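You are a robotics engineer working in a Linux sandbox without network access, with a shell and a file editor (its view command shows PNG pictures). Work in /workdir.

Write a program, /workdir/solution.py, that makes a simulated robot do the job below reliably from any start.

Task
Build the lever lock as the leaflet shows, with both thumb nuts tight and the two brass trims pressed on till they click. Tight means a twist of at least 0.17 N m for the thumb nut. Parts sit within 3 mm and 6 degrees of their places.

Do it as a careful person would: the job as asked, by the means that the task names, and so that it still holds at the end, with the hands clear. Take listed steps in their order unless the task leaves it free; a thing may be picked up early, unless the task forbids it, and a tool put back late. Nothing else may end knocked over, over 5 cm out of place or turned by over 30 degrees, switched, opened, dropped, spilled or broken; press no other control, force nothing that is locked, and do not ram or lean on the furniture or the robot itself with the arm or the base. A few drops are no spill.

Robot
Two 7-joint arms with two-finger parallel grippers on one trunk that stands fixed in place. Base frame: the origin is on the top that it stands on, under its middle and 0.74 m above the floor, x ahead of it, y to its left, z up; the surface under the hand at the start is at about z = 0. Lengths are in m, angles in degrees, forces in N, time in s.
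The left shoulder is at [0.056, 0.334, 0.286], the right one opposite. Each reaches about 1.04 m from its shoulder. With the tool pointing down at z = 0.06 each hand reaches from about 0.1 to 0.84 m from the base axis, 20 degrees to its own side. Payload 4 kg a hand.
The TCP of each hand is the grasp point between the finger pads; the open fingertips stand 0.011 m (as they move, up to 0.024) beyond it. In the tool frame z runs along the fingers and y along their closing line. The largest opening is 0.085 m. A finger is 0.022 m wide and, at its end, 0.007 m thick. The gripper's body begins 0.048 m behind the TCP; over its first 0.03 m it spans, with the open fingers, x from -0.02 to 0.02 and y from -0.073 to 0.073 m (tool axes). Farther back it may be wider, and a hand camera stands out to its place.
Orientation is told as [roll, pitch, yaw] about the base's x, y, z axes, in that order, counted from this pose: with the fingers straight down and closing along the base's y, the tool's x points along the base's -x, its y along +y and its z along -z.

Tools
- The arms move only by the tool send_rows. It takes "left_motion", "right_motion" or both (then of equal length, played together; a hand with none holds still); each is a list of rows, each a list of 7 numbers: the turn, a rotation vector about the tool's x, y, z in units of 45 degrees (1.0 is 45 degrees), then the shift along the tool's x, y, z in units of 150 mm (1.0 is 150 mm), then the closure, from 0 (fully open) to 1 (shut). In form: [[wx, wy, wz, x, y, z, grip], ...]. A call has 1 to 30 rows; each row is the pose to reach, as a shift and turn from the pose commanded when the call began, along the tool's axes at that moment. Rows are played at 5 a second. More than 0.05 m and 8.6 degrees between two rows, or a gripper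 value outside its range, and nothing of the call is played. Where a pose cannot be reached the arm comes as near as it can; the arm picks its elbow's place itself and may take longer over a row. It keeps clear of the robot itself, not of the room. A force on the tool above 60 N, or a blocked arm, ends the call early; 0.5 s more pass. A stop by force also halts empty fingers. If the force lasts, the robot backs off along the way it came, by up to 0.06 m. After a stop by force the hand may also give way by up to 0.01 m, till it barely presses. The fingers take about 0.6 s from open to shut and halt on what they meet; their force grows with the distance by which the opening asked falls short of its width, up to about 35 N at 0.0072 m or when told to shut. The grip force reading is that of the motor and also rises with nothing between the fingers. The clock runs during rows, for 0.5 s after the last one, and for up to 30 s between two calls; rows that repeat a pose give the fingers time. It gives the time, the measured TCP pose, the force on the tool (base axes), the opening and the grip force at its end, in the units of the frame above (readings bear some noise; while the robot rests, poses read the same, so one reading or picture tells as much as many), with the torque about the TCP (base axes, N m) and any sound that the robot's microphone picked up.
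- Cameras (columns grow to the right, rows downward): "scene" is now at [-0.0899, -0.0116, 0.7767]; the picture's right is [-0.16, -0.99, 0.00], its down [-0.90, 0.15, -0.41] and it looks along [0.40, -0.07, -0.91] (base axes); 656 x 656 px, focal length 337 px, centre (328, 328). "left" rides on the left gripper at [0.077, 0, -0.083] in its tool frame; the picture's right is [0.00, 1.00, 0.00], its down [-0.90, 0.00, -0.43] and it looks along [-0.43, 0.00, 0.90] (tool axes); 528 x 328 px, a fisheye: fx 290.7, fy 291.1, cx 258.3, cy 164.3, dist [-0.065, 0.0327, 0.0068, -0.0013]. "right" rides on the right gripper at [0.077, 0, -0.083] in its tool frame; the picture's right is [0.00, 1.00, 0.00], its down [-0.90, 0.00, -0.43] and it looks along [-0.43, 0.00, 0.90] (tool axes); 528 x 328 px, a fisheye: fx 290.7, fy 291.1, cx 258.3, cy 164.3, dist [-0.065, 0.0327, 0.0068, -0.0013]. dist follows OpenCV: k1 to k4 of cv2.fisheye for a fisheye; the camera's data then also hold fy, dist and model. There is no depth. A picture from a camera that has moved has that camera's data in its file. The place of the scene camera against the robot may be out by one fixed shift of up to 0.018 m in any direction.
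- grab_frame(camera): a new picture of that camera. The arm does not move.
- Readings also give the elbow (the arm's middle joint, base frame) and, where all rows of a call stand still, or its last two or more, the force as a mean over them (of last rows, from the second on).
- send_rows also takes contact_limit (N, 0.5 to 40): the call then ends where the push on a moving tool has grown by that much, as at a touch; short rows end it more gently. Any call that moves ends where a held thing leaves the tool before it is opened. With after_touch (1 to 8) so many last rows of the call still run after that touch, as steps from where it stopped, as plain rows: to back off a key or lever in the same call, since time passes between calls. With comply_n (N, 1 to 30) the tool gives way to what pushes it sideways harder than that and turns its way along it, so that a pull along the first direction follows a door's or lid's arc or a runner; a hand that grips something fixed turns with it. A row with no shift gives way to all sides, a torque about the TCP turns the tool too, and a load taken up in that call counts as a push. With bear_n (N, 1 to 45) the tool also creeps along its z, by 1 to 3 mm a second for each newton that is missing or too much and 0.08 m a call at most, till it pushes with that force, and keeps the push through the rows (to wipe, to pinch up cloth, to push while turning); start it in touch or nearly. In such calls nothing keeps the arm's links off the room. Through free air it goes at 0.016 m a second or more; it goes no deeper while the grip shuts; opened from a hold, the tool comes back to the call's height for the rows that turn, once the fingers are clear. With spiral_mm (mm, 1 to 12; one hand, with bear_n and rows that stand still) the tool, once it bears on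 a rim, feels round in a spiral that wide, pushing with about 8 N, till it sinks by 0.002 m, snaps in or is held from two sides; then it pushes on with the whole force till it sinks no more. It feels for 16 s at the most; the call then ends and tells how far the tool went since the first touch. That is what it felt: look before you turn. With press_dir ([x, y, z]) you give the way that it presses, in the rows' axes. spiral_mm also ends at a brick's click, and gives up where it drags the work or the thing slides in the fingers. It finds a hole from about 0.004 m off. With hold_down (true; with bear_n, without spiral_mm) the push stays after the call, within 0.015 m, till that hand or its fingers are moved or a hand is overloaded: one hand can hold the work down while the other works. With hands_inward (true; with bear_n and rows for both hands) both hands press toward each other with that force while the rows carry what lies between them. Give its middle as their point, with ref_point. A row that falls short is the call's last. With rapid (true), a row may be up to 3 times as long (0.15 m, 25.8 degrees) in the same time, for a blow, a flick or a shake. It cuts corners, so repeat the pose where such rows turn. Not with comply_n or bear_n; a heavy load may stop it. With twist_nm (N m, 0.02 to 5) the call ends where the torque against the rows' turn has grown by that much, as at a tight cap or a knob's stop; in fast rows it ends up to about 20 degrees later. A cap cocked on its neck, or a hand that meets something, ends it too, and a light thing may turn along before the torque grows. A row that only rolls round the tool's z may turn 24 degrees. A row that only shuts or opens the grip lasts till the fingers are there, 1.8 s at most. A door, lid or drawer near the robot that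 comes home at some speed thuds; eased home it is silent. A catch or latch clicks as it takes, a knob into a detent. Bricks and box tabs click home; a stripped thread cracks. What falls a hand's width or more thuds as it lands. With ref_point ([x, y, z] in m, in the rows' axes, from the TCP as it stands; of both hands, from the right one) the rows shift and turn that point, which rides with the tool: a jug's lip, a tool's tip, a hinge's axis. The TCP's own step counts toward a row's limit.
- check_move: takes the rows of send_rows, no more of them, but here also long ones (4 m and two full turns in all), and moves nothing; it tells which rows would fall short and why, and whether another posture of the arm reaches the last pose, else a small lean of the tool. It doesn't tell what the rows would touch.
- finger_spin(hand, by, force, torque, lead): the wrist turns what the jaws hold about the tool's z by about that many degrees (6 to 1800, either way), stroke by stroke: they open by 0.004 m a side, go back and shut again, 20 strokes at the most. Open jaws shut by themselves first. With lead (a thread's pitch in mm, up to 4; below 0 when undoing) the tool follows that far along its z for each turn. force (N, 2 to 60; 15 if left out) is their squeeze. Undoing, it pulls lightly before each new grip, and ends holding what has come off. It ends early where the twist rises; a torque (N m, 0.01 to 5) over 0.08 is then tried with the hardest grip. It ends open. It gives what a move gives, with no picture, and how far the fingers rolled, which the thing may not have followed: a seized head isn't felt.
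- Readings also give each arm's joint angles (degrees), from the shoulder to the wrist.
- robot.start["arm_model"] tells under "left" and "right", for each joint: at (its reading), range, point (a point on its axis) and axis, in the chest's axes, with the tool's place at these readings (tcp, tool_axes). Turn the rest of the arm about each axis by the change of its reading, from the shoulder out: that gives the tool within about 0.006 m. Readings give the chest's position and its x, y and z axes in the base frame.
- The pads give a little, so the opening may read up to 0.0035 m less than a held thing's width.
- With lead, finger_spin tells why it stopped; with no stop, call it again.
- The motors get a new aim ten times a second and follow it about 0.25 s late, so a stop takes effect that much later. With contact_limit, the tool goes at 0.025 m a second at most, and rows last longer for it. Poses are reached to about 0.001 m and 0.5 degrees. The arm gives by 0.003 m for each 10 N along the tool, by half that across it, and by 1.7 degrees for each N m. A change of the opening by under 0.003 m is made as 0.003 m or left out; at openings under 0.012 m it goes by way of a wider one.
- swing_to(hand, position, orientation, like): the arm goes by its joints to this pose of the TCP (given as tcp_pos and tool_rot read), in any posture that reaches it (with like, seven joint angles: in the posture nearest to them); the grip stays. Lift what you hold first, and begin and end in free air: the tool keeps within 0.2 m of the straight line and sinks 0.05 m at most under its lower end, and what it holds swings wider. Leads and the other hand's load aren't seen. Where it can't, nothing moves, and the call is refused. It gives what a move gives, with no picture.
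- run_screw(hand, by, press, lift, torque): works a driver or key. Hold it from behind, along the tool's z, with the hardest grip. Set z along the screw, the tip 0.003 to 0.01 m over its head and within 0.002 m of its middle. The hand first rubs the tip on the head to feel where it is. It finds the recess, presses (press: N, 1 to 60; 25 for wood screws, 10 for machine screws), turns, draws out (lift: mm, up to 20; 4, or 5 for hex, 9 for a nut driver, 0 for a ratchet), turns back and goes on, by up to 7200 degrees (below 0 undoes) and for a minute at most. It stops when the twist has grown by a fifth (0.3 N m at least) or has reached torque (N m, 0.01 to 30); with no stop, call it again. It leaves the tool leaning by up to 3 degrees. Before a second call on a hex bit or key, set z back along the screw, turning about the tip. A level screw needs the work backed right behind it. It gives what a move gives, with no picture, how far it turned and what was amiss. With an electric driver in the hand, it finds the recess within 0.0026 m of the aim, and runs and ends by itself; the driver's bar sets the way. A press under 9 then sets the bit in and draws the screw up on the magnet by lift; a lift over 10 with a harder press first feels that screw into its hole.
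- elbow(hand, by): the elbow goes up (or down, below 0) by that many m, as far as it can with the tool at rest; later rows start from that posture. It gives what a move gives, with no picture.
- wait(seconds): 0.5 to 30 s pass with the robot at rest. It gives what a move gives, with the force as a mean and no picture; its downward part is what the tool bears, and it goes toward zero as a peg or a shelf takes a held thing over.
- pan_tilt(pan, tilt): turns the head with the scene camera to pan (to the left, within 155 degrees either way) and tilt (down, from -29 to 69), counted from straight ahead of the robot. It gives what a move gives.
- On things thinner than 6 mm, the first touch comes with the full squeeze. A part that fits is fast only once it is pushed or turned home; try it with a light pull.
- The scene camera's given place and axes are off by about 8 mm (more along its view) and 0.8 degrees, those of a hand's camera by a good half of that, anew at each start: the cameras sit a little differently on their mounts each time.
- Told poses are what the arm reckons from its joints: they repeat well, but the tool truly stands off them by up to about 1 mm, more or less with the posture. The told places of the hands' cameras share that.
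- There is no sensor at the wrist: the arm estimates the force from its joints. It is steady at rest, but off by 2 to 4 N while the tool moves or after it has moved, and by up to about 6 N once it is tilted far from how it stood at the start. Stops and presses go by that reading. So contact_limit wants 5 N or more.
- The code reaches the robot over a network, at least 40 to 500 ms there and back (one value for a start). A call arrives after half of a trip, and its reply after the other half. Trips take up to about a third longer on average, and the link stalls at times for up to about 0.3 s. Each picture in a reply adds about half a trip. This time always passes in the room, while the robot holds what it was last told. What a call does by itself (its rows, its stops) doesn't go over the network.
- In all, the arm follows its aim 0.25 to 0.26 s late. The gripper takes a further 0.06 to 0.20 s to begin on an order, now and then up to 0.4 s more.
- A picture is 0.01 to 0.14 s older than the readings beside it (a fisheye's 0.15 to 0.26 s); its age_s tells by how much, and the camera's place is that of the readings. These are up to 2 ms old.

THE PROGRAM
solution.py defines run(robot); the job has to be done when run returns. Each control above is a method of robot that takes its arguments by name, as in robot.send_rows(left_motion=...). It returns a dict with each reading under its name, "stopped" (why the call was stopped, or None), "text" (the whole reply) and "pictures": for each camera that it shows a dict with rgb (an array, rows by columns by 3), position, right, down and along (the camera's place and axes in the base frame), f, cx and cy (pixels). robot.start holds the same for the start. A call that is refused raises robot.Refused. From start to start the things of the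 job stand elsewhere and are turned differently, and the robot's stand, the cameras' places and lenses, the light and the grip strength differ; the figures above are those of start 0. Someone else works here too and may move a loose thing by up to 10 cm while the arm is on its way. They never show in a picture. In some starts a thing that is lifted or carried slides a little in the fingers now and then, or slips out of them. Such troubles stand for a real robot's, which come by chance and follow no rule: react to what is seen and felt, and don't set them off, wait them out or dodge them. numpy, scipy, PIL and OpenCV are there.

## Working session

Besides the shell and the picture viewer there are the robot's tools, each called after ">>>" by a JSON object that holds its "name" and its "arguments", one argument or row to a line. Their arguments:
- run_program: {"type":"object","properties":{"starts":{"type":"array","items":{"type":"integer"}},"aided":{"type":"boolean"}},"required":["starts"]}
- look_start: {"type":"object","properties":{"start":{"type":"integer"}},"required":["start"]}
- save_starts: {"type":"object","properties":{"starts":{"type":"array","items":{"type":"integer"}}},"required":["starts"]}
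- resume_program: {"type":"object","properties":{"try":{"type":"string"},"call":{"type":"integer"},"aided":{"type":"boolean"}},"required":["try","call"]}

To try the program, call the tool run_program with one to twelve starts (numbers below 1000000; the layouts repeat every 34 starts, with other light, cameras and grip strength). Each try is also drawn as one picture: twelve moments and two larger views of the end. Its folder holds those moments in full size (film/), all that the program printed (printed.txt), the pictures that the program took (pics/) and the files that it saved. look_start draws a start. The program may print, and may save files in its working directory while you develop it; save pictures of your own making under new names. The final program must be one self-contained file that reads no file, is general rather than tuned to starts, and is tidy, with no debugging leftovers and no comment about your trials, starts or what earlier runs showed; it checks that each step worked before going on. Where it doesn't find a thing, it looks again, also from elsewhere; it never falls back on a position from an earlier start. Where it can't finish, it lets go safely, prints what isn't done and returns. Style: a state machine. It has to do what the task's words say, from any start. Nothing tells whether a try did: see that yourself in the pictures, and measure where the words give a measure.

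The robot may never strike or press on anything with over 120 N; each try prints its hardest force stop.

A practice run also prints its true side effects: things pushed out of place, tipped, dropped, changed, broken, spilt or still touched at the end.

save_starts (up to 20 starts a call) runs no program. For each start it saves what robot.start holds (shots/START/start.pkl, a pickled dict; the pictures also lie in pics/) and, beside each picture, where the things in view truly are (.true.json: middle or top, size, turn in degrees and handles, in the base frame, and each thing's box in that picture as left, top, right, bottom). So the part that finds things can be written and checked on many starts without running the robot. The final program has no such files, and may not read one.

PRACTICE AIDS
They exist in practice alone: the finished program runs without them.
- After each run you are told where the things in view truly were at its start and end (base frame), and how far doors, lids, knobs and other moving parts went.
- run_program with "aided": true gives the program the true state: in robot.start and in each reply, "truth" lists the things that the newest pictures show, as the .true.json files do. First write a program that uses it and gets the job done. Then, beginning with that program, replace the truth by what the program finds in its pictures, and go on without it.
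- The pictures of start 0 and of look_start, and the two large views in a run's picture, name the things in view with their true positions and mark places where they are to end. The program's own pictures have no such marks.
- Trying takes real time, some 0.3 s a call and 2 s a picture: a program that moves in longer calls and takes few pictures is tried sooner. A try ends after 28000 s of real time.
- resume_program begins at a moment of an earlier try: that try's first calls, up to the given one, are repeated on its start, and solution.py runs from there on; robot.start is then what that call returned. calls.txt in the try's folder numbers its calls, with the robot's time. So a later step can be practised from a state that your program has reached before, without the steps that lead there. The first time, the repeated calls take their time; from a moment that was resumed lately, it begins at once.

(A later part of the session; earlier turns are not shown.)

```bash
cd /workdir && cat src/25_parts.py src/20_shapes.py
```

```text
# ----------------------------------------------------------------------------------------------
# The kit's parts, each in axes of its own with z up as it sits in the lock
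# ----------------------------------------------------------------------------------------------

UPRIGHT, OVER = [np.eye(4)], [turn(x=180)]
ON_SIDE, ON_END = [turn(x=90), turn(x=-90)], [turn(y=90), turn(y=-90)]

# A point that the pads must cover, how far past it they may reach, their closing direction (None for along z)
# and the part's width there.
Grip = collections.namedtuple("Grip", "point depth yaw width cost", defaults=[0.0])


class Kind:
    """A kind of part.

    `twins` are the turns that leave the part looking the same. `rests` are its attitudes on the bench, the usual
    one first; after a fall it may lie on any of its `sides`, and may then be taken by the `rescue` grips too.
    `drop` is how far over its seat it is let go, where the fingers cannot follow it down; if it meets something
    more than `slack` above that, it has not gone in."""

    def __init__(self, name, colour, shape, grips=(), rescue=(), turns=1, flip=None,
                 rests=UPRIGHT, sides=OVER + ON_SIDE + ON_END, drop=0.0, slack=1.5):
        self.name, self.colour, self.shape, self.grips, self.rescue = name, colour, shape, grips, rescue
        self.turns, self.drop, self.slack = turns, drop, slack
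        self.middle = (shape.points.min(0) + shape.points.max(0)) / 2
        self.radius = float(length(shape.points - self.middle).max())
        self.twins = [turn(z=360 / turns * k) for k in range(turns)]
        if flip:
            self.twins += [self.turned(*flip) @ twin for twin in self.twins]
        self.rests, self.sides = [self.resting(attitude) for attitude in rests], []
        for side in (*rests, *sides):
            if all((old @ twin)[2, :3] @ side[2, :3] < 0.9 for old in self.sides for twin in self.twins):
                self.sides.append(side)

    def turned(self, x=0.0, y=0.0, z=0.0):
        """The turn by this rotation vector round the part's middle."""
        return shift(*self.middle) @ turn(x, y, z) @ shift(*-self.middle)

    def resting(self, attitude):
        """The pose in this attitude with the middle over the origin and the lowest point at z = 0."""
        x, y, _ = apply(attitude, self.middle)
        return shift(-x, -y, -apply(attitude, self.shape.points)[:, 2].min()) @ attitude

    def tilt(self, pose):
        """How far the part in this pose leans from upright."""
        return min(tilt_of(pose @ twin) for twin in self.twins)


def lever(name, notch, gate):
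    outline = np.r_[[(-50.9, 12.9), (-50.9, -12.9), (-25, -12.9), (-19, notch), (-9, notch), (-3.5, -12.9), (0, -12.9)],
                    arc(0, 0, 12, -70, 70), [(0, 12.9)]]
    window = [(-40, -4.3), (-32, -4.3), (-32, gate - 2), (-25, gate - 2), (-25, -4.3), (-17, -4.3),
              (-17, 4.3), (-25, 4.3), (-25, gate + 2), (-32, gate + 2), (-32, 4.3), (-40, 4.3)]
    shape = Shape(prism(outline, 0, LEVER), disc(0, 0, 3.95, 0, LEVER, hole=True), prism(window, 0, LEVER, hole=True))
    edges = (-48, 90, 26, 1), (-36, 90, 26, 0.5), (-26, 90, 26, 0.3), (-1, 90, 26, 1), (-19.5, 0, 63, 2)
    rescue = [*(Grip((x, 0, z), 7, *edge) for x, *edge in edges for z in (0, LEVER)),
              *(Grip((x, y, 2), 8, None, LEVER, 1) for x, y in ((-46, 0), (7, 0), (-30, 8), (-30, -8), (-8, 8), (-8, -6)))]
    return Kind(f"{name} lever", name, shape, [Grip((-36, 0, LEVER), 7, 90, 26)], rescue,
                sides=OVER + ON_SIDE, drop=2.5, slack=1.2)


LEVER = 4.0
ROUND = 24
LEVERS = [lever("red", -11.2, 1.4), lever("blue", -8.1, -2.05), lever("yellow", -10.1, 0.4),
          lever("green", -11.8, 2.25), lever("purple", -8.8, -0.75)]
SPRING = Kind(
    "spring", "coil", Shape(disc(0, 0, 6.4, -16, 16), pose=shift(z=6.4) @ turn(y=90)),
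    [Grip((x, 0, 6.4), 5.6, 90, 12.8, abs(x) / 8) for x in (0, 2, -2, 10, -10)] + [Grip((0, 0, 6.4), 5.4, 0, 32, 3)],
    turns=2, sides=ON_END, drop=3, slack=2.5)
LATCH = Kind(
    "latch bolt", "brass",
    Shape(prism([(-63.4, 9.9), (-51.1, -9.9), (-30.4, -9.9), (-30.4, 9.9)], 0, 17.9),
          block(-30.4, 53.9, -3.9, 3.9, 0, 15.8), block(53.9, 61.9, -17.7, 9.8, 0, 15.8)),
    [Grip((x, 0, 15.8), 13.8, 90, 8, abs(x + 4) / 20) for x in (-6, 8, 22)] + [Grip((-40, 0, 17.9), 15, 90, 19.8, 4)],
    [Grip((x, 0, 8), 7, yaw, width, abs(x + 4) / 20) for x in (-16, -4, 12, 28, 40) for yaw, width in ((90, 8), (None, 15.8))],
    sides=OVER + ON_SIDE)
SNIB = Kind(
    "snib", "orange",
    Shape(block(-16.8, -2.7, -8.9, 8.9, 0, 20), block(-2.7, 2.7, -5, 5, 0, 20), block(2.7, 11.1, -10.8, 10.8, 0, 20)),
    [Grip((-2.85, 0, 20), 16, 0, 28), Grip((6, 0, 20), 16, 90, 21.6, 3)],
    [Grip((-2.85, 0, 10), 7, 0, 28), Grip((6, 0, 10), 7, 90, 21.6), Grip((-11, 0, 10), 5, 90, 17.8, 1),
     Grip((-2.85, 0, 10), 7, None, 20)], flip=(180, 0, 0))
FOLLOWER = Kind(
    "follower", "black",
    Shape(disc(0, 0, 10.9, 0, 22), block(-4.5, 4.5, -4.5, 4.5, 0, 22, hole=True),
          prism(apply(turn(z=114), np.c_[rectangle(10.3, 31, -3.45, 3.45), np.zeros(4)])[:, :2], 6.4, 16.2)),
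    [Grip((0, 0, 22), 16, yaw, 21.8, abs(yaw - 24) / 40) for yaw in (24, 4, 44, -16, 64)],
    [*(Grip((0, 0, 11), 7, yaw, 21.8) for yaw in (24, -16, 64)), Grip((0, 0, 11), 7, None, 22, 1),
     *(Grip((0, 0, z), 4, yaw, 21.8, 1) for z in (1.5, 20.5) for yaw in (92, 114, 136))])
DEAD_BOLT = Kind(
    "dead bolt", "steel",
    Shape(block(-87, -54, -13.9, 13.9, 0, 17.6), block(-54, 12.2, -12, 12, 0, 3.8), disc(0, 0, 3.85, 0, 3.8, hole=True),
          block(-37.9, -33.2, -2.8, 2.8, 3.8, 24.8)),
    [Grip((x, 0, 17.6), 14.6, 90, 28, cost) for x, cost in ((-56, 0), (-70, 1), (-85, 2))]
    + [Grip((-35.5, 0, 24.8), 12, yaw, 5, 4) for yaw in (0, 90)],
    [Grip((x, 0, 9), 7, yaw, width) for x in (-62, -78) for yaw, width in ((90, 28), (None, 17.6))], sides=OVER + ON_SIDE)
SLEEVE = Kind(
    "sleeve", "white", Shape(*ring(0, 0, 3.5, 7.15, 0, 24.7)),
    [Grip((0, 0, 24.7), 16.7, 90, 14.3), Grip((0, 0, 16), 5, 90, 14.3, 1.5)], [Grip((0, 0, 12.3), 5, None, 24.7, 2)],
    turns=ROUND, flip=(180, 0, 0), rests=UPRIGHT + ON_END[:1], drop=10, slack=4)
BARREL = Kind(
    "key barrel", "brass",
    Shape(prism(np.r_[arc(0, 0, 8.9, -75.4, 255.4), arc(0, 0, 4, 235.8, -55.8)], 0, 22)),
    [Grip((0, 0, 22), 16, yaw, 17.8, abs(yaw) / 40) for yaw in (0, 20, -20, 40, -40)],
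    [*(Grip((0, 0, 14), 6, yaw, 17.8) for yaw in range(0, 180, 20)), Grip((0, 0, 11), 6, None, 22, 2)], flip=(0, 180, 0))
HANDLE = block(-36, 5.2, 5.2, 19, PLATE, 16.5)
COVER = Kind(
    "clear plate", None,
    Shape(block(-79.4, 79.4, -59.4, 59.4, 0, PLATE), block(-76.4, 76.4, -56.4, 56.4, PLATE - 0.01, PLATE, hole=True),
          HANDLE, *ring(*SPINDLE, 17.4, 19.7, PLATE, 4.5),
          prism(arc(-22, -38.1, 14.5, radius_y=19.55), PLATE, 4.5),
          prism(arc(-22, -38.1, 12.55, radius_y=17.6), PLATE, 4.5, hole=True),
          disc(*SPINDLE, 6.85, PLATE - 0.01, PLATE, hole=True),
          *(disc(x, y, 3.46, PLATE - 0.01, PLATE, hole=True) for x, y in STUDS), spacing=2, opaque=Shape(HANDLE)),
    [Grip((-6, 12.1, 16.5), 11.5, 90, 13.8), Grip((-15.4, 12.1, 16.5), 11.5, 0, 41.2, 2)], sides=())
NUT = Kind(
    "thumb nut", "brass", Shape(disc(0, 0, 7, 0, 3), disc(0, 0, 11.6, 3, 13), disc(0, 0, 3.2, 0, 13, hole=True)),
    [Grip((0, 0, 13), 10.5, 90, 23.4)], [Grip((0, 0, 8), 6, 90, 23.4), Grip((0, 0, 6.5), 6, None, 13, 1)],
    turns=ROUND, slack=9)
ROUND_TRIM = Kind(
    "round trim", "brass", Shape(*ring(0, 0, 6.8, 16.4, 0, 7.7)),
    [Grip((0, 0, 7.7), 6.7, 90, 33)], [Grip((0, 0, 3.8), 5, 90, 33), Grip((10, 0, 3.8), 6, None, 7.7, 1)],
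    turns=ROUND, sides=ON_SIDE, slack=3)
OVAL_TRIM = Kind(
    "oval trim", "brass",
    Shape(prism(arc(0, -4.05, 12, radius_y=17), 0, 7.7), prism(keyhole(4.45, 2.8, 13.9), 0, 7.7, hole=True)),
    [Grip((0, -4.05, 7.7), 6.7, 0, 24), Grip((0, -4.05, 7.7), 6.7, 90, 34, 3)],
    [Grip((0, -4.05, 3.8), 5, yaw, width, 1) for yaw, width in ((0, 24), (90, 34), (None, 7.7))], sides=ON_END, slack=3)
KEY = Kind(
    "key", None,
    Shape(prism(arc(0, 59.1, 15.8, radius_y=12.7), -2.4, 2.4), prism(arc(0, 61.7, 8, radius_y=5.7), -2.4, 2.4, hole=True),
          rod(3.4, 0, 46.6), prism([(-3.4, 4.6), (-3.4, 18.6), (-12.3, 18.6), (-12.3, 14.5), (-10.3, 14), (-10.3, 12),
                                    (-13.3, 11.5), (-13.3, 9), (-11.5, 8.5), (-11.5, 4.6)], -1.6, 1.6),
          pose=turn(z=90) @ turn(x=90)),
    [Grip((0, 0, 54), 6, 0, 4.8), *(Grip((x, 0, 59.1), 5, 90, 31.6, 3 + abs(x) / 2) for x in (0, 2.4, -2.4))],
    [Grip((x, 0, z), 5.6, 90, 6.8, (34 - z) / 10) for x in (3.4, -3.4) for z in (31, 34)]
    + [Grip((x, 0, 11), 3.8, 90, 16.7, 2) for x in (1.6, -1.6)],
    rests=ON_END, sides=(), slack=4)
KNOB_SPINDLE = Shape(block(-3.5, 3.5, -3.5, 3.5, 0, 34.6), spacing=0.6)
KNOB_HEAD = Shape(lathe(0, 0, [(10, 34.6), (10, 37.5), (6.3, 39), (6.3, 46.8), (13.5, 49.8), (17.2, 53.8), (18.1, 58.8),
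                               (17, 63.8), (14, 66.8), (9, 68)]))
KNOB = Kind(
    "knob", "white", Shape(*KNOB_SPINDLE.solids, *KNOB_HEAD.solids),
    [Grip((0, 0, 58.8), 8.8, yaw, 36, abs(yaw - 45) / 60) for yaw in range(0, 90, 15)] + [Grip((0, 0, 22), 5, 90, 7, 2)],
    turns=4, rests=[np.eye(4), turn(y=76), turn(y=180)], sides=(), slack=4)

TRIMS = [OVAL_TRIM, ROUND_TRIM]
PITCH = 1.0
TIGHT = 0.2

BOARD = 8.0
LEVER_BOARD = Kind(
    "lever board", None,
    Shape(block(-137, 137, -50, 50, 0, BOARD),
          *(block(x - 28, x + 28, y - 8, y + 8, BOARD, 16) for x, y in ((-94, -28), (0, -28), (94, -28), (-94, 28), (0, 28))),
          *(disc(x, y, 1.8, BOARD, 14) for x in (82, 106) for y in (20, 36)), spacing=4))
KEY_BOARD = Kind(
    "key board", None,
    Shape(block(-30, 91, -83, 28, 0, BOARD), block(-14, 14, -17.5, 14.5, BOARD, 33),
          block(47, 75, -14, 14, BOARD, 33), block(57, 65, -4, 4, BOARD, 33, hole=True),
          disc(0, -61, 2.8, BOARD, 18), disc(61, -61, 2.8, BOARD, 18), spacing=2.5))
BOARDS = [LEVER_BOARD, KEY_BOARD]
KEY_STAND = shift(0, 1, BOARD)


# ----------------------------------------------------------------------------------------------
# The leaflet: the parts in their order, with their places in the case's axes
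# ----------------------------------------------------------------------------------------------

LID = RIM + PLATE
STEPS = [
    (SPRING, planar(50.1, 35, FLOOR)),
    (LATCH, planar(-32, 35, FLOOR)),
    (SNIB, planar(78, -32, FLOOR)),
    (FOLLOWER, planar(*SPINDLE, FLOOR)),
    (DEAD_BOLT, planar(*PIVOT, FLOOR)),
    *((kind, planar(*PIVOT, FLOOR + 3.8 + LEVER * layer)) for layer, kind in enumerate(LEVERS)),
    *((SLEEVE, planar(*stud, FLOOR)) for stud in STUDS),
    (BARREL, planar(*KEYHOLE, FLOOR)),
    (COVER, planar(0, 0, RIM)),
    *((NUT, planar(*stud, LID)) for stud in STUDS),
    (OVAL_TRIM, planar(*KEYHOLE, LID)),
    (ROUND_TRIM, planar(*SPINDLE, LID)),
    (KEY, planar(*KEYHOLE, FLOOR)),
    (KNOB, planar(*SPINDLE, FLOOR + 3)),
]


# ----------------------------------------------------------------------------------------------
# The gripper, in the tool's axes
# ----------------------------------------------------------------------------------------------

WIDE = 85.2
DOWN = turn(y=180)
CAMERA_MOUNT = shift(77, 0, -83) @ turn(y=-25.5) @ turn(z=90)


def tip_depth(opening):
    """How far the fingertips stand beyond the TCP; they swing on links 57.5 mm long."""
    return np.sqrt(57.5 ** 2 - (opening / 2 - 5.7) ** 2) - 33.3


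def finger_poses(tool, opening):
    return [tool @ turn(z=side) @ shift(0, opening / 2, tip_depth(opening)) for side in (0, 180)]


# One finger, from the middle of its pad's end, a little larger than life: what it may hide.
FINGER = Shape(block(-12, 12, -0.8, 8.5, -39, 1), block(-9, 9, 8, 14.5, -42, -4),
               block(-21, 21, -8, 35, -62, -37), spacing=5)


# The same finger and the rest of the hand as they are: what they may touch.
FINGER_BODY = Shape(block(-11, 11, 0, 3.7, -38, 0), block(-11, 11, 3.7, 7.5, -38, 0),
                    block(-7.5, 7.5, 7.5, 13.5, -40, -6), block(-19.5, 19.5, -4, 33, -60, -40), spacing=3)
HAND_BODY = Shape(block(-20, 20, -45, 45, -60, -49), block(-20, 20, -8, 8, -60, -49), disc(0, 0, 38, -133, -70),
                  block(30, 99, -14, 14, -115, -83), block(-56, -30, -17, 17, -121, -83),
                  block(30, 84, -46, 46, -175, -132), spacing=8)


@functools.cache
def hand_points(*openings):
    """Points on the hand, with its fingers at each of these openings."""
    fingers = [apply(pose, FINGER_BODY.points) for opening in openings for pose in finger_poses(np.eye(4), opening)]
    return np.concatenate([HAND_BODY.points, *fingers])


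@functools.cache
def hand_corners(opening):
    """The forward corners of the blocks of hand and fingers."""
    finger, body = (np.concatenate([rings[1] for rings, _ in shape.solids if len(rings[1]) == 4])
                    for shape in (FINGER_BODY, HAND_BODY))
    return np.concatenate([body, *(apply(pose, finger) for pose in finger_poses(np.eye(4), opening))])


def open_pads():
    """The rubber and metal layers of both pads with the gripper wide open."""
    half = np.array([(9.45, -28.15), (11, -26.6), (11, 7.6), (7.8, 10.8)])
    outline = np.r_[half, half[::-1] * (-1, 1)]
    layers = [(42.8, 44.45), (44.45, 49.4), (-44.45, -42.8), (-49.4, -44.45)]
    return Shape(*(prism(outline, *layer) for layer in layers), spacing=0.8, pose=turn(x=90))


PADS = open_pads()
PAD_ROOTS = Shape(block(-13, 8, -55, 55, -36, -26), spacing=5)


# ----------------------------------------------------------------------------------------------
# The lock's case. Its axes: x along the long side, y from the keyhole's wall toward the latch.
# ----------------------------------------------------------------------------------------------

FLOOR, RIM, STUD_TOP, PLATE = 22.5, 46.8, 60.3, 3.9
PIVOT, SPINDLE, KEYHOLE = (-8, -8), (28, -8), (-22, -34)
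STUDS = (-56, -40), (60, 12)


def pin(x, y, radius, top):
    return lathe(x, y, [(radius, FLOOR), (radius, top - 1.5), (radius - 1, top)])


def ring(x, y, inner, outer, z0, z1):
    return disc(x, y, outer, z0, z1), disc(x, y, inner, z0, z1, hole=True)


def keyhole(radius, slot, reach):
    start = np.degrees(np.arcsin(slot / radius))
    return np.r_[arc(0, 0, radius, start - 90, 270 - start), [(-slot, -reach), (slot, -reach)]]


CASE = Shape(
    prism(rounded(-86, 86, -74, 74, 3), 0.6, 17.8),
    block(-80, 80, -60, 60, 17.8, FLOOR),
    prism([(-80, -60), (80, -60), (80, -38.1), (76.15, -38.1), (76.15, -56.15), (-76.15, -56.15),
           (-76.15, -22.9), (-80, -22.9)], FLOOR, RIM),
    prism([(80, -26), (80, 60), (-80, 60), (-80, 46), (-76.15, 46), (-76.15, 56.15), (76.15, 56.15),
           (76.15, -26)], FLOOR, RIM),
    block(-80, -76.15, 7, 24.1, FLOOR, RIM),
    *ring(*SPINDLE, 11.4, 14.5, FLOOR, 25.5), *ring(*KEYHOLE, 9.35, 12.3, FLOOR, 25.1),
    block(-23.45, -20.55, -43.3, -39.05, FLOOR, 25.1),
    pin(*PIVOT, 3.45, 47), pin(14.35, 6.8, 2, 34), pin(26.05, 12, 2, 34),
    *(pin(x, y, 3.05, STUD_TOP) for x, y in STUDS),
    block(-35.8, -26.2, 39.8, 45, FLOOR, 30.5), block(-35.8, -26.2, 25.2, 30.3, FLOOR, 30.5),
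    block(15.2, 21.3, 39.9, 45.8, FLOOR, 30.6), block(30.7, 33.4, 29.2, 40.8, FLOOR, 25.7),
    block(66.8, 76.15, 27.2, 42.8, FLOOR, 35.4),
    *(block(x - 2.2, x + 2.2, y - 1.3, y + 1.3, FLOOR, 28) for x in (37.5, 62.6) for y in (26.7, 43.5)),
    *(disc(x, y, 3.35, 17.8, 19.3) for x in (-76.45, 76.45) for y in (-67.2, 67.2)),
    disc(30, -44.1, 3.35, FLOOR, 23.7), disc(-66.2, 15.9, 3.35, FLOOR, 23.7),
    spacing=1.5)
CASE_OUTLINE = Shape(block(-86, 86, -74, 74, 0, 17.8), block(-80, 80, -60, 60, 17.8, RIM),
                     block(-76, 76, -56, 56, FLOOR, RIM, hole=True), spacing=5)
```

```bash
cd /workdir && cat src/50_limb.py src/60_arm.py
```

```text
# ----------------------------------------------------------------------------------------------
# The arms' kinematics, and routes that keep clear of the workplace and the robot
# ----------------------------------------------------------------------------------------------

class Trouble(Exception):
    """A step did not go as planned."""


class NoWay(Trouble):
    """No safe motion was found; nothing has been touched."""


class Slipped(Trouble):
    """The part is no longer between the fingers."""


class Stuck(Exception):
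    """The job cannot be finished."""


def tool_at(point, yaw, lean=0.0):
    """A tool pose that points down; a positive lean tips the wrist toward the hand's camera."""
    return planar(*point, yaw) @ turn(y=-lean) @ DOWN


def between(start, end, share):
    pose = start @ turn(*rotation_vector(inverse(start) @ end) * share)
    pose[:3, 3] = start[:3, 3] + (end[:3, 3] - start[:3, 3]) * share
    return pose


def zyz(rotation, flipped):
    """Three angles about z, y and z again; `flipped` picks the set whose middle angle is negative."""
    r, sign = rotation, -1 if flipped else 1
    return np.degrees([np.arctan2(sign * r[1, 2], sign * r[0, 2]), sign * np.arccos(np.clip(r[2, 2], -1, 1)),
                       np.arctan2(sign * r[2, 1], -sign * r[2, 0])])


class Limb:
    """One arm's joints, from the model that the robot tells."""

    def __init__(self, model, chest):
        self.points, self.axes = (np.array(model["point"]) + chest) * 1000, unit(np.array(model["axis"]))
        self.at, self.limit = np.array(model["at"]), np.array(model["range"])[:, 1]
        self.tool = shift(*(np.array(model["tcp"]) + chest) * 1000)
        self.tool[:3, :3] = Rotation.from_matrix(np.array(model["tool_axes"]).T).as_matrix()
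        sign = -np.sign(self.axes[0, 2])
        self.signs = np.array([-sign, 1, sign, 1, sign, 1, sign])
        self.shoulder = np.r_[self.points[0, :2], self.points[1, 2]]
        self.upper = abs((self.points[3] - self.points[1]) @ self.axes[2])
        self.fore = abs((self.points[5] - self.points[3]) @ self.axes[4])
        self.hand = abs((self.tool[:3, 3] - self.points[5]) @ self.axes[6])

    def frames(self, joints):
        """Each joint's point and axis, and the tool's pose."""
        motion, points, axes = np.eye(4), [], []
        for point, axis, angle in zip(self.points, self.axes, joints - self.at):
            points.append(apply(motion, point))
            axes.append(motion[:3, :3] @ axis)
            step = turn(*axis * angle)
            step[:3, 3] = point - step[:3, :3] @ point
            motion = motion @ step
        return np.array(points), np.array(axes), motion @ self.tool

    def bearing(self, point):
        return float(np.degrees(np.arctan2(*(point[:2] - self.shoulder[:2])[::-1])))

    def bend(self, tool):
        """The elbow's angle for this tool pose; 0 or 180 where it is out of reach."""
        span = length(tool[:3, 3] - self.hand * tool[:3, 2] - self.shoulder)
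        cosine = (span ** 2 - self.upper ** 2 - self.fore ** 2) / (2 * self.upper * self.fore)
        return float(np.degrees(np.arccos(np.clip(cosine, -1, 1))))

    def sketch(self, tool, swivel=0.0, flipped=False):
        """Rough joint angles for the pose, with the elbow swung aside by `swivel` from straight up."""
        bend = self.bend(tool)
        way = unit(tool[:3, 3] - self.hand * tool[:3, 2] - self.shoulder)
        up = turn(*way * swivel)[:3, :3] @ unit(UP - way * way[2])
        rise = np.arctan2(self.fore * np.sin(np.radians(bend)), self.upper + self.fore * np.cos(np.radians(bend)))
        z, y = np.cos(rise) * way + np.sin(rise) * up, np.cross(up, way)
        upper = np.c_[np.cross(y, z), y, z]
        shoulder = min(zyz(upper, False), zyz(upper, True), key=lambda angles: abs(angles[2]))
        wrist = zyz((upper @ turn(y=bend)[:3, :3]).T @ (tool @ turn(z=180))[:3, :3], flipped)
        return np.r_[shoulder, bend, wrist] * self.signs

    def solve(self, joints, tool):
        """The joint angles next to the given ones that reach the pose."""
        for _ in range(3):
            points, axes, now = self.frames(joints)
            slopes = np.r_[np.radians(np.cross(axes, now[:3, 3] - points)).T, 5 * axes.T]
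            error = np.r_[tool[:3, 3] - now[:3, 3], 5 * rotation_vector(tool @ inverse(now))]
            joints = joints + slopes.T @ np.linalg.solve(slopes @ slopes.T + 0.01 * np.eye(6), error)
        return joints

    def within(self, joints):
        return bool(np.all(np.abs(joints) <= self.limit - 1) and joints[3] >= 10 and abs(joints[5]) >= 8)

    def easy(self, joints):
        """Whether the posture keeps away from the joints' ends and from a straight elbow or wrist."""
        within = np.all(np.abs(joints) <= self.limit - (10, 5, 10, 2.5, 10, 5, 12))
        return bool(within and joints[3] >= 22 and abs(joints[5]) >= 14)


# Balls (x, y, z, radius) round the hand, in the tool's axes; the last five stand for the wide open fingers.
HAND_BALLS = np.array([(0, 0, -260, 48), (0, 0, -210, 45), (0, 0, -160, 43), (0, 0, -115, 42),
                       (58, 22, -155, 30), (58, -22, -155, 30), (80, 0, -100, 22), (-42, 0, -102, 26),
                       (0, 50, -75, 26), (0, -50, -75, 26), (0, 48, -15, 30), (0, -48, -15, 30), (0, 0, 0, 26)])
TRAVEL_HEIGHT, CARRY_HEIGHT = 110, 30
LEAFLET_FOOT, LEAFLET_SLOPE, LEAFLET_TOP, WALL = 242, np.radians(30), 262, 440


def hand_balls(tool, load=NO_LOAD):
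    balls = np.r_[HAND_BALLS, load]
    return np.c_[apply(tool, balls[:, :3]), balls[:, 3]]


def arm_balls(limb, joints, load=NO_LOAD):
    """Balls round the upper arm (the first seven), the forearm (the next five), the hand and its load."""
    points, _, tool = limb.frames(joints)
    return np.r_[np.c_[np.linspace(points[1], points[3], 7), np.full(7, 58)],
                 np.c_[np.linspace(points[3], points[5], 6)[1:], np.full(5, 54)], hand_balls(tool, load)]


def ball_gap(first, second):
    return float((cdist(first[:, :3], second[:, :3]) - first[:, 3:] - second[:, 3]).min())


def raised(tool, load=NO_LOAD, height=TRAVEL_HEIGHT + 4):
    """The pose straight above this one from which hand and load pass over all that lies on the bench."""
    balls = hand_balls(tool, load)
    return shift(z=max(0.0, height - (balls[:, 2] - balls[:, 3]).min())) @ tool


def corner(*gaps):
    """The distance from a corner, given the distances from its faces."""
    return length(np.maximum(np.stack(gaps, -1), 0)) + np.minimum(np.max(gaps, 0), 0)


class Room:
    """What stands round the case (wall, leaflets, the neighbours' kits) and the robot's fixed parts."""

    def __init__(self, case, limbs):
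        self.back = inverse(case)
        self.posts = [((0, 0), 24, 900), ((0, 0), 49, 45), ((0, 0), 36, 100), *((limb.shoulder[:2], 50, 335) for limb in limbs)]

    def workplace(self, points):
        """Each point's distance from the workplace's fixed things."""
        x, y, z = np.moveaxis(apply(self.back, points), -1, 0)
        before = (LEAFLET_FOOT - y) * np.cos(LEAFLET_SLOPE) + z * np.sin(LEAFLET_SLOPE)
        beside = np.min([np.abs(x - 2) - 218, 425 - x, x + 620], 0)
        leaflets = corner(np.maximum(before, z - LEAFLET_TOP), beside)
        return np.min([WALL - y, leaflets, corner(410 - x, z - 50), corner(x + 560, z - 130)], 0)

    def robot(self, points):
        """Each point's distance from the arms' feet and from the trunk with its plate and leaning mast."""
        x, y, z = np.moveaxis(points, -1, 0)
        plate = corner(np.abs(x + 19) - 92, np.abs(y) - 27, np.abs(z - 100) - 7)
        mast = corner(np.hypot(x + 0.28 * (z - 106), y) - 22, 100 - z)
        return np.min([plate, mast, *(corner(length(points[..., :2] - place) - radius, z - top)
                                      for place, radius, top in self.posts)], 0)

    def clearance(self, points):
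        """The least distance of these points from the room and the robot's fixed parts as they rise."""
        points = points + np.array([0, 50, 100])[:, None, None] * UP
        return min(self.workplace(points).min(), self.robot(points).min() - 3)

    def in_sight(self, eye, points, balls):
        """Which points are hidden from the eye neither by the room nor by the robot."""
        rays = np.linspace(points, eye, 30)[1:-5]
        gaps = [self.robot(rays), self.workplace(rays), *(length(rays - ball[:3]) - ball[3] for ball in balls)]
        return np.min(gaps, (0, 1)) > 0

    def gap(self, balls):
        """An arm's least distance from the room, the robot's fixed parts and itself."""
        centres, radii = balls[:, :3], balls[:, 3]
        return min((self.workplace(centres) - radii).min(), (self.robot(centres[3:]) - radii[3:]).min(),
                   ball_gap(balls[:5], balls[12:]))

    def stance(self, limb, tools, roomy=False):
        """Postures along the tool poses, taken one after the other; None if there are no easy, clear ones.

        If `roomy`, there must be space to spare, even for wide open fingers."""
        gap, balls = (20, slice(None)) if roomy else (4, slice(-5))
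        for flipped, swivel in itertools.product((False, True), (0, 12, -12, 25, -25, 40, -40)):
            if not all(limb.easy(limb.sketch(tool, swivel, flipped)) for tool in (tools[-1], tools[0])):
                continue
            path = [limb.solve(limb.sketch(tools[0], swivel, flipped), tools[0])]
            for start, end in zip(tools, tools[1:]):
                path += [limb.solve(path[-1], between(start, end, 0.5))]
                path += [limb.solve(path[-1], end)]
            if all(limb.easy(joints) and self.gap(arm_balls(limb, joints)[balls]) >= gap for joints in path):
                return path
        return None

    def route(self, limb, start, goal, load=NO_LOAD, other=None, effort=2500):
        """Postures to swing through from start to goal, and the balls swept; None if there is no way."""
        def gap(joints):
            balls = arm_balls(limb, joints, load)
            return min(self.gap(balls), np.inf if other is None else ball_gap(balls, other) - 20,
                       (balls[:, 2] - balls[:, 3]).min() - TRAVEL_HEIGHT + 20)

        def leg(a, b):
            return np.linspace(a, b, int(np.abs(b - a).max() / 5) + 3)

        def clear(a, b, least=10):
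            return all(gap(joints) >= min(least, *(ends + length(joints - [start, goal]) / 4)) for joints in leg(a, b)[::-1])

        ends = np.array([gap(start), gap(goal)]) - 2
        plain = (way for way in self._detours(limb, start, goal, (200, 340, 480)) if all(clear(*ab, 15) for ab in zip(way, way[1:])))
        way = next(plain, None) or self._explore(limb, start, goal, clear, effort)
        if way is None:
            return None
        return ([joints for ab in zip(way, way[1:]) for joints in self._hops(limb, *ab)],
                np.concatenate([arm_balls(limb, joints, load) for ab in zip(way, way[1:]) for joints in leg(*ab)]))

    @staticmethod
    def _explore(limb, start, goal, clear, effort):
        """A way of clear legs, found by growing a tree of postures from each end; None if the trees do not meet."""
        random, trees = np.random.default_rng(), ([[start]], [[goal]])
        for count in range(effort):
            point = limb.shoulder + apply(turn(z=random.uniform(0, 360)), random.uniform((80, 0, -130), (480, 0, 280)))
            aim = limb.sketch(tool_at(point, *random.uniform((0, -30), (360, 30))), random.uniform(-50, 50), count % 5 == 0)
            branch = min(trees[count % 2], key=lambda branch: length(branch[-1] - aim))
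            step = branch[-1] + (aim - branch[-1]) * min(1, random.uniform(15, 90) / length(aim - branch[-1]))
            if limb.within(step) and clear(branch[-1], step):
                trees[count % 2].append([*branch, step])
                rest = min(trees[1 - count % 2], key=lambda branch: length(branch[-1] - step))
                if clear(rest[-1], step):
                    left, way = [*branch, step, *rest[::-1]][::-1 if count % 2 else 1], [start]
                    while len(left) > 1:
                        left = left[next((k for k in range(len(left) - 1, 1, -1) if clear(left[0], left[k])), 1):]
                        way.append(left[0])
                    return way
        return None

    def skim(self, limb, start, goal, load, points, relief):
        """Postures a short way apart that take these points of hand and load just over the relief, from above the
        start to above the goal, and the balls swept; None if there is no such way."""
        def gap(joints):
            return min(self.gap(arm_balls(limb, joints, load)[:-len(load) - 5]),
                       8 + self.clearance(apply(limb.frames(joints)[2], points[::9])))

        ends = [gap(joints) - 2 for joints in (start, goal)]
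        steepest = max(180 - tilt_of(limb.frames(joints)[2]) for joints in (start, goal)) + 12
        for way in self._detours(limb, start, goal, (90,)):
            legs = [np.linspace(a, b, 4 * int(self._stride(limb, a, b) / 45 + 1) + 1)[1:] for a, b in zip(way, way[1:])]
            path = np.concatenate([[start], *legs])
            tools = np.array([limb.frames(joints)[2] for joints in path])
            if max(180 - tilt_of(tool) for tool in tools) > steepest:
                continue
            swept = points @ tools[:, :3, :3].transpose(0, 2, 1) + tools[:, None, :3, 3]
            heights = tools[:, 2, 3] + np.maximum(CARRY_HEIGHT - swept[..., 2].min(1), 10 - relief.headroom(swept, 12))
            stops = [limb.solve(path[k], shift(z=heights[max(k - 4, 0):k + 5].max() - tools[k, 2, 3]) @ tools[k])
                     for k in range(0, len(path), 4)]
            if all(limb.within(joints) and gap(joints) >= min(15, *np.add(ends, length(joints - [stops[0], stops[-1]]) / 3))
                   for joints in stops):
                return stops, np.concatenate([arm_balls(limb, joints, load) for joints in stops])
        return None

    @staticmethod
    def _stride(limb, start, goal):
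        """About how many mm the hand and its load travel in a swing."""
        tools = [limb.frames(joints)[2] for joints in np.linspace(start, goal, 5)]
        return sum(apart(a, b) @ (1, 1.3) for a, b in zip(tools, tools[1:]))

    @staticmethod
    def tucked(limb, joints, radius, height):
        """The posture with the hand upright at this radius and height, facing the way that these joints do."""
        bearing = np.radians(limb.bearing(limb.frames(joints)[0][5]))
        point = [*limb.shoulder[:2] + radius * np.array([np.cos(bearing), np.sin(bearing)]), height]
        return np.r_[limb.sketch(tool_at(point, 0))[:6], joints[6]]

    def _detours(self, limb, start, goal, heights):
        """Sequences of postures from start to goal, the shortest first."""
        ways = [[start, goal]]
        radii = [length(limb.frames(joints)[0][5, :2] - limb.shoulder[:2]) for joints in (start, goal)]
        for radius, height in itertools.product((None, 420, 300, 220, 170, 130), heights):
            a, b = (self.tucked(limb, joints, radius or min(own, 620), height) for joints, own in zip((start, goal), radii))
            ways += [start, (a + b) / 2, goal], [start, a, goal], [start, b, goal], [start, a, b, goal]
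        return sorted((way for way in ways if all(map(limb.within, way[1:-1]))),
                      key=lambda way: np.abs(np.diff(way, axis=0)).max(1).sum())

    def _hops(self, limb, start, goal):
        """Splits a swing until the tool keeps near the straight line in each part, but not where the wrist is straight."""
        a, b, c = (limb.frames(joints)[2][:3, 3] for joints in np.linspace(start, goal, 3))
        if length(b - (a + c) / 2) < 120 and b[2] > min(a[2], c[2]) - 25:
            return [goal]
        middle = max((start + (goal - start) * share for share in (0.5, 0.35, 0.65)), key=lambda joints: min(abs(joints[5]), 14))
        return self._hops(limb, start, middle) + self._hops(limb, middle, goal)


# ----------------------------------------------------------------------------------------------
# The robot's controls
# ----------------------------------------------------------------------------------------------

class Arm:
    def __init__(self, cell, side):
        self.cell, self.side = cell, side
        self.limb = Limb(cell.reading["arm_model"][side], np.array(cell.reading["chest position"]))
        self.aim, self.asked_opening = self.tool, WIDE
        self.mount, self.frames = CAMERA_MOUNT, []
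        self.load, self.gripped = NO_LOAD, None
        self.lens = self.picture(cell.reading["pictures"][side])

    def read(self, name):
        return np.array(self.cell.reading[f"{self.side}_{name}"], float)

    @property
    def tool(self):
        pose = shift(*self.read("tcp_pos") * 1000)
        pose[:3, :3] = Rotation.from_euler("xyz", self.read("tool_rot"), degrees=True).as_matrix()
        return pose @ DOWN

    @property
    def opening(self):
        return float(self.read("width")) * 1000

    @property
    def joints(self):
        return self.read("joint angles")

    @property
    def twist(self):
        """The torque round the upright on the hand, in N m: the mean of its reading and of what the arm's give tells."""
        return (self.read("wrist_torque")[2] + yaw_of(self.tool @ inverse(self.aim)) / 1.7) / 2

    @property
    def balls(self):
        return arm_balls(self.limb, self.joints, self.load)

    def play(self, poses, opening=None, **options):
        """Plays one row for each pose, with one opening or one for each; tells why the call was stopped, if it was."""
        openings = np.broadcast_to(self.asked_opening if opening is None else opening, len(poses))
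        self.asked_opening = float(openings[-1])
        steps = [inverse(self.aim) @ pose for pose in poses]
        rows = np.c_[[rotation_vector(step) / 45 for step in steps], [step[:3, 3] / 150 for step in steps],
                     np.clip(1 - openings / WIDE, 0, 1)].tolist()
        reply = self.cell.call("send_rows", **{f"{self.side}_motion": rows}, **options)
        astray = length(self.tool[:3, 3] - poses[-1][:3, 3]) > 15
        if reply["stopped"] and "row's line" in reply["stopped"]:
            way = poses[-1][:3, 3] - self.aim[:3, 3]
            self.aim = between(self.aim, poses[-1], (self.tool[:3, 3] - self.aim[:3, 3]) @ way / (way @ way + 1e-9))
        else:
            self.aim = self.tool if reply["stopped"] or astray else poses[-1]
        self.check_grip(reply)
        return reply["stopped"]

    def check_grip(self, reply):
        if self.gripped and ("left the tool" in (reply["stopped"] or "") or self.opening < 2):
            self.load, self.gripped = NO_LOAD, None
            raise Slipped(f"it slipped out of the {self.side} hand")
        if self.gripped and self.opening < self.gripped - 3.5:
            self.gripped = self.opening
            raise Trouble(f"it has turned in the {self.side} hand")

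    def move(self, target, opening=None, step=45.0, rest=0, **options):
        """Goes straight to the target, `step` mm a row."""
        start, change = self.aim, inverse(self.aim) @ target
        count = int(max(length(change[:3, 3]) / step, length(rotation_vector(change)) / 8)) + 1
        poses = [between(start, target, (row + 1) / count) for row in range(count)] + [target] * rest
        for first in range(0, len(poses), 30):
            stopped = self.play(poses[first:first + 30], opening, **options)
            if stopped:
                return stopped
        return None

    def feel(self, target, step=1.2):
        """Goes gently toward the target, until something stops it twice."""
        for _ in range(2):
            if not self.move(target, step=step, contact_limit=6) or length(self.aim[:3, 3] - target[:3, 3]) < 1.5:
                return

    def open(self, opening=WIDE):
        self.load, self.gripped = NO_LOAD, None
        if opening != self.asked_opening:
            self.play([self.aim] * 3, opening)

    def close_on(self, width):
        """Shuts the fingers; tells whether they met something of this width."""
        self.play([self.aim] * 3, 0)
        return self.holds(width)

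    def holds(self, width):
        return abs(self.opening - width + 0.5) < 2.5

    def swing(self, joints, tool=None):
        """Goes by the joints to this posture; a short swing that is refused is made in rows."""
        tool = self.limb.frames(joints)[2] if tool is None else tool
        angles = Rotation.from_matrix((tool @ DOWN)[:3, :3]).as_euler("xyz", degrees=True)
        try:
            reply = self.cell.call("swing_to", hand=self.side, position=(tool[:3, 3] / 1000).tolist(),
                                   orientation=angles.tolist(), like=joints.tolist())
        except NoWay:
            if np.abs(joints - self.joints).max() > 25:
                raise
            stopped = self.move(tool, step=15, contact_limit=15)
        else:
            stopped = reply["stopped"]
            self.aim = self.tool if stopped else tool
            self.check_grip(reply)
        if stopped or length(self.tool[:3, 3] - tool[:3, 3]) > 15:
            raise Trouble(f"the {self.side} arm was stopped on its way")

    def rise(self):
        above = raised(self.aim, self.load)
        if above[2, 3] > self.aim[2, 3] + 3:
            self.move(above, step=25)

    def picture(self, frame):
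        """The frame as a picture from this hand; the first ones with open fingers also place the camera."""
        if self.opening > WIDE - 0.6 and len(self.frames) < 8:
            mount, worth = measure_mount([*self.frames, frame], self.mount if self.frames else None)
            if worth > 0.62:
                self.mount, self.frames = mount, [*self.frames, frame]
        picture = Picture(frame, self.side, self.tool, self.opening)
        picture.pose = self.tool @ self.mount
        return picture

    def look(self):
        time.sleep(0.3)
        picture = self.picture(self.cell.call("grab_frame", camera=self.side)["pictures"][self.side])
        picture.balls = np.r_[self.balls[:12], self.cell.other(self).balls]
        return picture


class Cell:
    """The robot with both arms, in its room."""

    def __init__(self, robot):
        self.robot, self.reading = robot, robot.start
        self.arms = [Arm(self, side) for side in ("left", "right")]
        self.room, self.sounds = None, []

    def call(self, name, **arguments):
        try:
            reply = getattr(self.robot, name)(**arguments)
        except self.robot.Refused as refusal:
            raise NoWay(f"{name} was refused: {refusal}") from None
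        if "left_tcp_pos" in reply:
            self.reading = reply
        self.sounds += [line[6:].strip() for line in reply["text"].splitlines() if line.startswith("heard:")]
        return reply

    def other(self, arm):
        return self.arms[arm is self.arms[0]]

    def travel(self, arm, tools, roomy=False):
        """Takes the hand to the first pose, in a posture from which it can go straight on to the others."""
        path = self.room.stance(arm.limb, tools, roomy)
        if path is None:
            raise NoWay(f"the {arm.side} hand does not reach there")
        arm.rise()
        route = self.room.route(arm.limb, arm.joints, path[0], arm.load)
        if route is None:
            raise NoWay(f"the {arm.side} hand finds no way there")
        stops, swept = route
        self.make_way(self.other(arm), np.concatenate([swept, *(arm_balls(arm.limb, joints) for joints in path)]))
        for joints in stops[:-1]:
            arm.swing(joints)
        arm.swing(stops[-1], tools[0])

    def passes(self, arm, tool):
        """Whether the arm can go straight to this pose from where it is, clear of the room and the other arm."""
        joints = arm.joints
        for share in np.linspace(0.2, 1, 5):
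            joints = arm.limb.solve(joints, between(arm.aim, tool, share))
            balls = arm_balls(arm.limb, joints, arm.load)
            if not arm.limb.easy(joints) or min(self.room.gap(balls), ball_gap(balls, self.other(arm).balls) - 15) < 8:
                return False
        return True

    def bring(self, arm, tools, points, things):
        """Like `travel`, for a hand whose load, with these points, is to stay low over the things on the bench."""
        path = self.room.stance(arm.limb, tools)
        ends = np.array([arm.aim[:3, 3], tools[0][:3, 3]])
        relief = Relief(ends.mean(0), things, length(ends[1] - ends[0]) / 2 + 350)
        route = path and self.room.skim(arm.limb, arm.joints, path[0], arm.load, points, relief)
        if not route:
            note("high carry")
            return self.travel(arm, [raised(tools[0], arm.load), *tools])
        stops, swept = route
        self.make_way(self.other(arm), np.concatenate([swept, *(arm_balls(arm.limb, joints) for joints in path)]))
        arm.move(shift(z=max(0, arm.limb.frames(stops[0])[2][2, 3] - arm.aim[2, 3])) @ arm.aim, step=8)
        for joints in stops[1:]:
            arm.swing(joints)

    def make_way(self, arm, swept):
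        """Parks the arm clear of the swept balls, if it is among them."""
        enough = min(35, ball_gap(arm.balls[:1], swept) - 8)
        if ball_gap(arm.balls, swept) > enough:
            return
        arm.rise()
        spots = []
        for bearing, radius, height in itertools.product(range(-160, 161, 16), (130, 200, 300, 420, 560), (340, 480)):
            joints = self.room.tucked(arm.limb, np.r_[bearing, 20, 0, 90, 0, 70, arm.joints[6]], radius, height)
            balls = arm_balls(arm.limb, joints, arm.load)
            gap = ball_gap(balls, swept)
            if gap > enough and self.room.gap(balls) > 20 and arm.limb.within(joints):
                behind = any(self.room.gap(arm_balls(arm.limb, share)) < 0 for share in np.linspace(joints, [0, *joints[1:]], 12))
                spots.append((np.abs(joints - arm.joints).max() - 0.4 * min(gap, 250) + 150 * behind, joints))
        spots = [joints for _, joints in sorted(spots, key=lambda spot: spot[0])]
        for joints, effort in (*zip(spots[:20], itertools.repeat(0)), *zip(spots[:9:4], itertools.repeat(1000))):
            route = self.room.route(arm.limb, arm.joints, joints, arm.load, self.other(arm).balls, effort)
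            if route:
                for stop in route[0]:
                    arm.swing(stop)
                return
        raise NoWay(f"the {arm.side} arm cannot make way")

    def stand_back(self, point):
        """Takes each arm away from the point and from the other arm, as far as that can be done."""
        for arm in self.arms:
            with contextlib.suppress(NoWay):
                self.make_way(arm, np.r_[[[*point, 200]], self.other(arm).balls[4:] + (0, 0, 0, 60)])
```

```bash
cd /workdir && cat dev/r_dev.py dev/r_inj.py l.sh build.sh; cat dev/pk.py; ls runs | tail -30
```

```text
# ---- development harness ----
import pickle, glob, os, json, traceback
np.set_printoptions(precision=2,suppress=True,linewidth=200)
_G=dict(n=0,calls=0,pic=0,job=None,state='')
_KINDS={K.name:K for K in [s[0] for s in STEPS]+BOARDS}
def _fmt(a):
    if isinstance(a,(float,np.floating)): return '%.2f'%a
    if isinstance(a,np.ndarray): return '['+' '.join('%.2f'%x for x in a.ravel())+']'
    return str(a)
def note(*a):
    with open('log.txt','a') as f: f.write('%d %.0fs '%(_G['calls'],_G.get('t',0))+' '.join(map(_fmt,a))+'\n')
def show(pic,items,s=3):
    im=cv2.resize(np.ascontiguousarray(pic.rgb[:,:,::-1]),None,fx=s,fy=s,interpolation=cv2.INTER_CUBIC)
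    for k,(sh,T) in enumerate(items):
        idx,_=pic.visible(sh,T,[o for o in items if o[0] is not sh])
        for q in pic.project(apply(T,sh.points[idx]))*s+(s-1)/2:
            cv2.circle(im,tuple(np.round(q*16).astype(int)),9,[(0,255,0),(255,0,255),(0,0,255),(255,255,0)][k%4],-1,cv2.LINE_AA,4)
    cv2.imwrite('o%03d_%s.jpg'%(_G['pic'],_G['state']),cv2.rotate(im,cv2.ROTATE_180),[1,88])
class _P(pickle.Pickler):
    def persistent_id(self,o):
        if isinstance(o,Kind): return ('K',o.name)
        if o is _G['robot']: return ('R',)
        if isinstance(o,type) and globals().get(o.__name__) is o and o.__module__==Job.__module__: return ('T',o.__name__)
        if isinstance(o,Shape):
            for k,v in globals().items():
                if v is o: return ('T',k)
            for k,v in _KINDS.items():
                if v.shape is o: return ('S',k)
    def reducer_override(self,o):
        if isinstance(o,Picture):
            d={k:v for k,v in vars(o).items() if k in('camera','tool','opening','fingers','rgb','focal','centre','fisheye','told','pose','balls')}
            d['tints']={}
            return object.__new__,(Picture,),d
        return NotImplemented
class _U(pickle.Unpickler):
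    def persistent_load(self,p):
        return _KINDS[p[1]] if p[0]=='K' else _G['robot'] if p[0]=='R' else _KINDS[p[1]].shape if p[0]=='S' else globals()[p[1]]
Picture.image=functools.cached_property(lambda s:s.rgb.astype(np.float32)); Picture.image.__set_name__(Picture,'image')
def _dump(o,f):
    with open(f,'wb') as h: _P(h).dump(o)
def _load(f):
    with open(f,'rb') as h: return _U(h).load()
_call=Cell.call
def _logged(self,name,**k):
    try: r=_call(self,name,**k)
    except NoWay as e: note('REFUSED',name,e,{a:np.round(b,3).tolist() if a!='hand' else b for a,b in k.items() if 'motion' not in a}); raise
    finally: _G['calls']+=1
    _G['t']=r.get('time_s',_G.get('t',0)); _G['last']=r
    extra=[l for l in r.get('text','').split('\n') if not l.startswith(('left','right','time_s','chest','head pan','taken','stopped','strokes','fingers rolled'))]
    if r.get('stopped') and 'as much as was asked' not in r['stopped'] or extra: note('!!',name,r.get('stopped'),extra)
    with open('text.txt','a') as f: f.write('#%d %s %s\n%s\n'%(_G['calls'],name,{a:b for a,b in k.items() if 'motion' not in a},r.get('text','')))
    return r
Cell.call=_logged
_play=Arm.play
def _played(self,poses,*a,**k):
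    r=_play(self,poses,*a,**k)
    with open('aims.txt','a') as f: f.write(json.dumps([_G['calls'],self.side,bool(r),poses[-1].tolist(),self.tool.tolist(),self.joints.tolist(),self.read('ft_force').tolist()])+'\n')
    return r
Arm.play=_played
_look=Arm.look
def _saved(self):
    p=_look(self); _G['pic']+=1; _dump(p,'p%03d_%s.pkl'%(_G['pic'],_G['state'])); return p
Arm.look=_saved
def _key(r): return '%.4f_%.4f_%.1f'%(sum(r['left_tcp_pos']),sum(r['right_tcp_pos']),r['time_s'])
def _hook(job,state):
    _G['state']=state.__name__; _G['job']=job
    if _G.get('last') and job.bench:
        keep=job.cell.reading; job.cell.reading={k:v for k,v in keep.items() if k not in('pictures','truth')}
        os.makedirs('st',exist_ok=True); f='st/%s.pkl'%_key(keep)
        if not os.path.exists(f): _dump((job,state.__name__,_G['calls'],_G['pic']),f)
        job.cell.reading=keep
    note('>>',state.__name__,len(job.bench.fitted) if job.bench else '')
def _wrap(name):
    f=getattr(Job,name)
    @functools.wraps(f)
    def g(self,*a):
        if _G.get('depth'): return f(self,*a)
        _hook(self,g); t0=time.process_time(); _G['depth']=1
        try:
            if STOP(self,name): return None
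            return f(self,*a)
        except (Trouble,Stuck) as e: note('TROUBLE',name,e); raise
        finally:
            _G['depth']=0
            if time.process_time()-t0>8: note('cpu',time.process_time()-t0)
    setattr(Job,name,g)
def STOP(job,name): return False
_run=run
def run(robot):
    _G['robot']=robot
    for n in STATES: _wrap(n)
    try:
        if robot.start['time_s']>0.5:
            num=lambda k:np.array(list(map(float,k.split('_'))))*(100,100,1)
            f=min(sorted(glob.glob('/workdir/runs/*_%s/st/*.pkl'%os.getcwd().split('_')[-1]),reverse=True),key=lambda f:round(length(num(os.path.basename(f)[:-4])-num(_key(robot.start))),1))
            note('key',_key(robot.start))
            job,name,_G['calls'],_G['pic']=_load(f); job.cell.reading=robot.start; note('resumed',f)
            job.run(RESUME(job,name))
        else: _run(robot)
    except Exception: note(traceback.format_exc()); print(traceback.format_exc()[-600:])
def RESUME(job,name): return getattr(job,name)
STATES='find_case survey seek examine accept note_slip pass_over choose approach grasp gauge carry align insert screw press release inspect note_done recover set_down give_up finish'.split()


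# ---- injected drops ----
_START=int(os.getcwd().split('start')[-1]); _R=np.random.default_rng(_START)
_EVERY=int(open('/workdir/dev/every.txt').read())
_DROPS={s:(_R.choice(['lift','mid','mid','case','high']),_R.uniform(0.15,0.95)) for s in range(20) if (s+_START)%_EVERY==0}
def _drop(job,where):
    arm=job.arm; note('INJECT',job.kind.name,where,apply(inverse(job.bench.case),apply(arm.tool@job.plan.held,job.kind.middle)))
    g=arm.gripped; arm.gripped=None; arm.play([arm.aim]*4,arm.opening+10); arm.gripped=g; arm.play([arm.aim]*3,0)
    note('INJECT failed',arm.opening)
_bring=Cell.bring
def _brought(self,arm,tools,points,things):
    job=_G['job']; d=_DROPS.pop(len(job.bench.fitted),None)
    if not d: return _bring(self,arm,tools,points,things)
    if d[0]=='lift': _drop(job,'lift')
    if d[0]=='high': arm.move(shift(z=25)@arm.aim,step=8); _drop(job,'high')
    total=length((tools[0]-arm.aim)[:2,3]); sw=Arm.swing
    def swing(a,*x):
        sw(a,*x)
        if a is arm and d[0]=='mid' and length((tools[0]-arm.aim)[:2,3])<d[1]*total: _drop(job,'mid')
    Arm.swing=swing
    try: _bring(self,arm,tools,points,things)
    finally: Arm.swing=sw
    _drop(job,'case')
Cell.bring=_brought
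#!/bin/bash
# l.sh RUN_START [from pattern] [n lines] : condensed log
d=$(ls -d /workdir/runs/${1%_*}*_start${1#*_} | tail -1)
grep -v -e '>>' -e ' ~' -e ' cpu ' $d/log.txt | awk '/ scan /{n++; if(n>3) next} !/ scan /{n=0} {print}' | grep -m1 -A${3:-400} -e "${2:-.}" | cut -c1-${W:-170}
#!/bin/bash
# build.sh [extra dev file] : concatenates src into solution.py
cat /workdir/src/[1-8]*.py "$@" > /workdir/solution.py
python -c "import ast,sys; ast.parse(open('/workdir/solution.py').read())" && wc -l /workdir/solution.py
"""tools + loaders for the harness' pickles"""
exec(open('/workdir/dev/tools.py').read())
_n,_s=note,show
exec(open('/workdir/dev/r_dev.py').read())
note,show=_n,_s
_G['robot']=object()
def rundir(r): return sorted(glob.glob(f'/workdir/runs/{r}*'))[-1]
def pic(r,n):
    f=glob.glob(f'{rundir(r)}/p{n:03d}_*.pkl')[0]; p=_load(f); p.name=os.path.basename(f)[:-4]; return p
def states(r):
    """call number -> (job, state name, calls, pics)"""
    out=[]
    for f in glob.glob(f'{rundir(r)}/st/*.pkl'): out.append((float(f[:-4].split('_')[-1]),f))
    return [f for _,f in sorted(out)]
def state_at(r,t):
    return _load(min(states(r),key=lambda f:abs(float(f[:-4].split('_')[-1])-t)))
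def raw(p,s=2,box=None):
    return overlay(p,[],s=s,box=box or [0,0,528,328])
025_start12
025_start18
025_start25
025_start28
025_start3
025_start6
026_start136
026_start137
026_start138
026_start139
026_start141
026_start143
026_start144
026_start145
026_start146
026_start148
026_start150
026_start152
027_start174
027_start181
027_start187
027_start188
027_start189
027_start190
027_start191
027_start192
027_start193
027_start194
027_start195
027_start196
```

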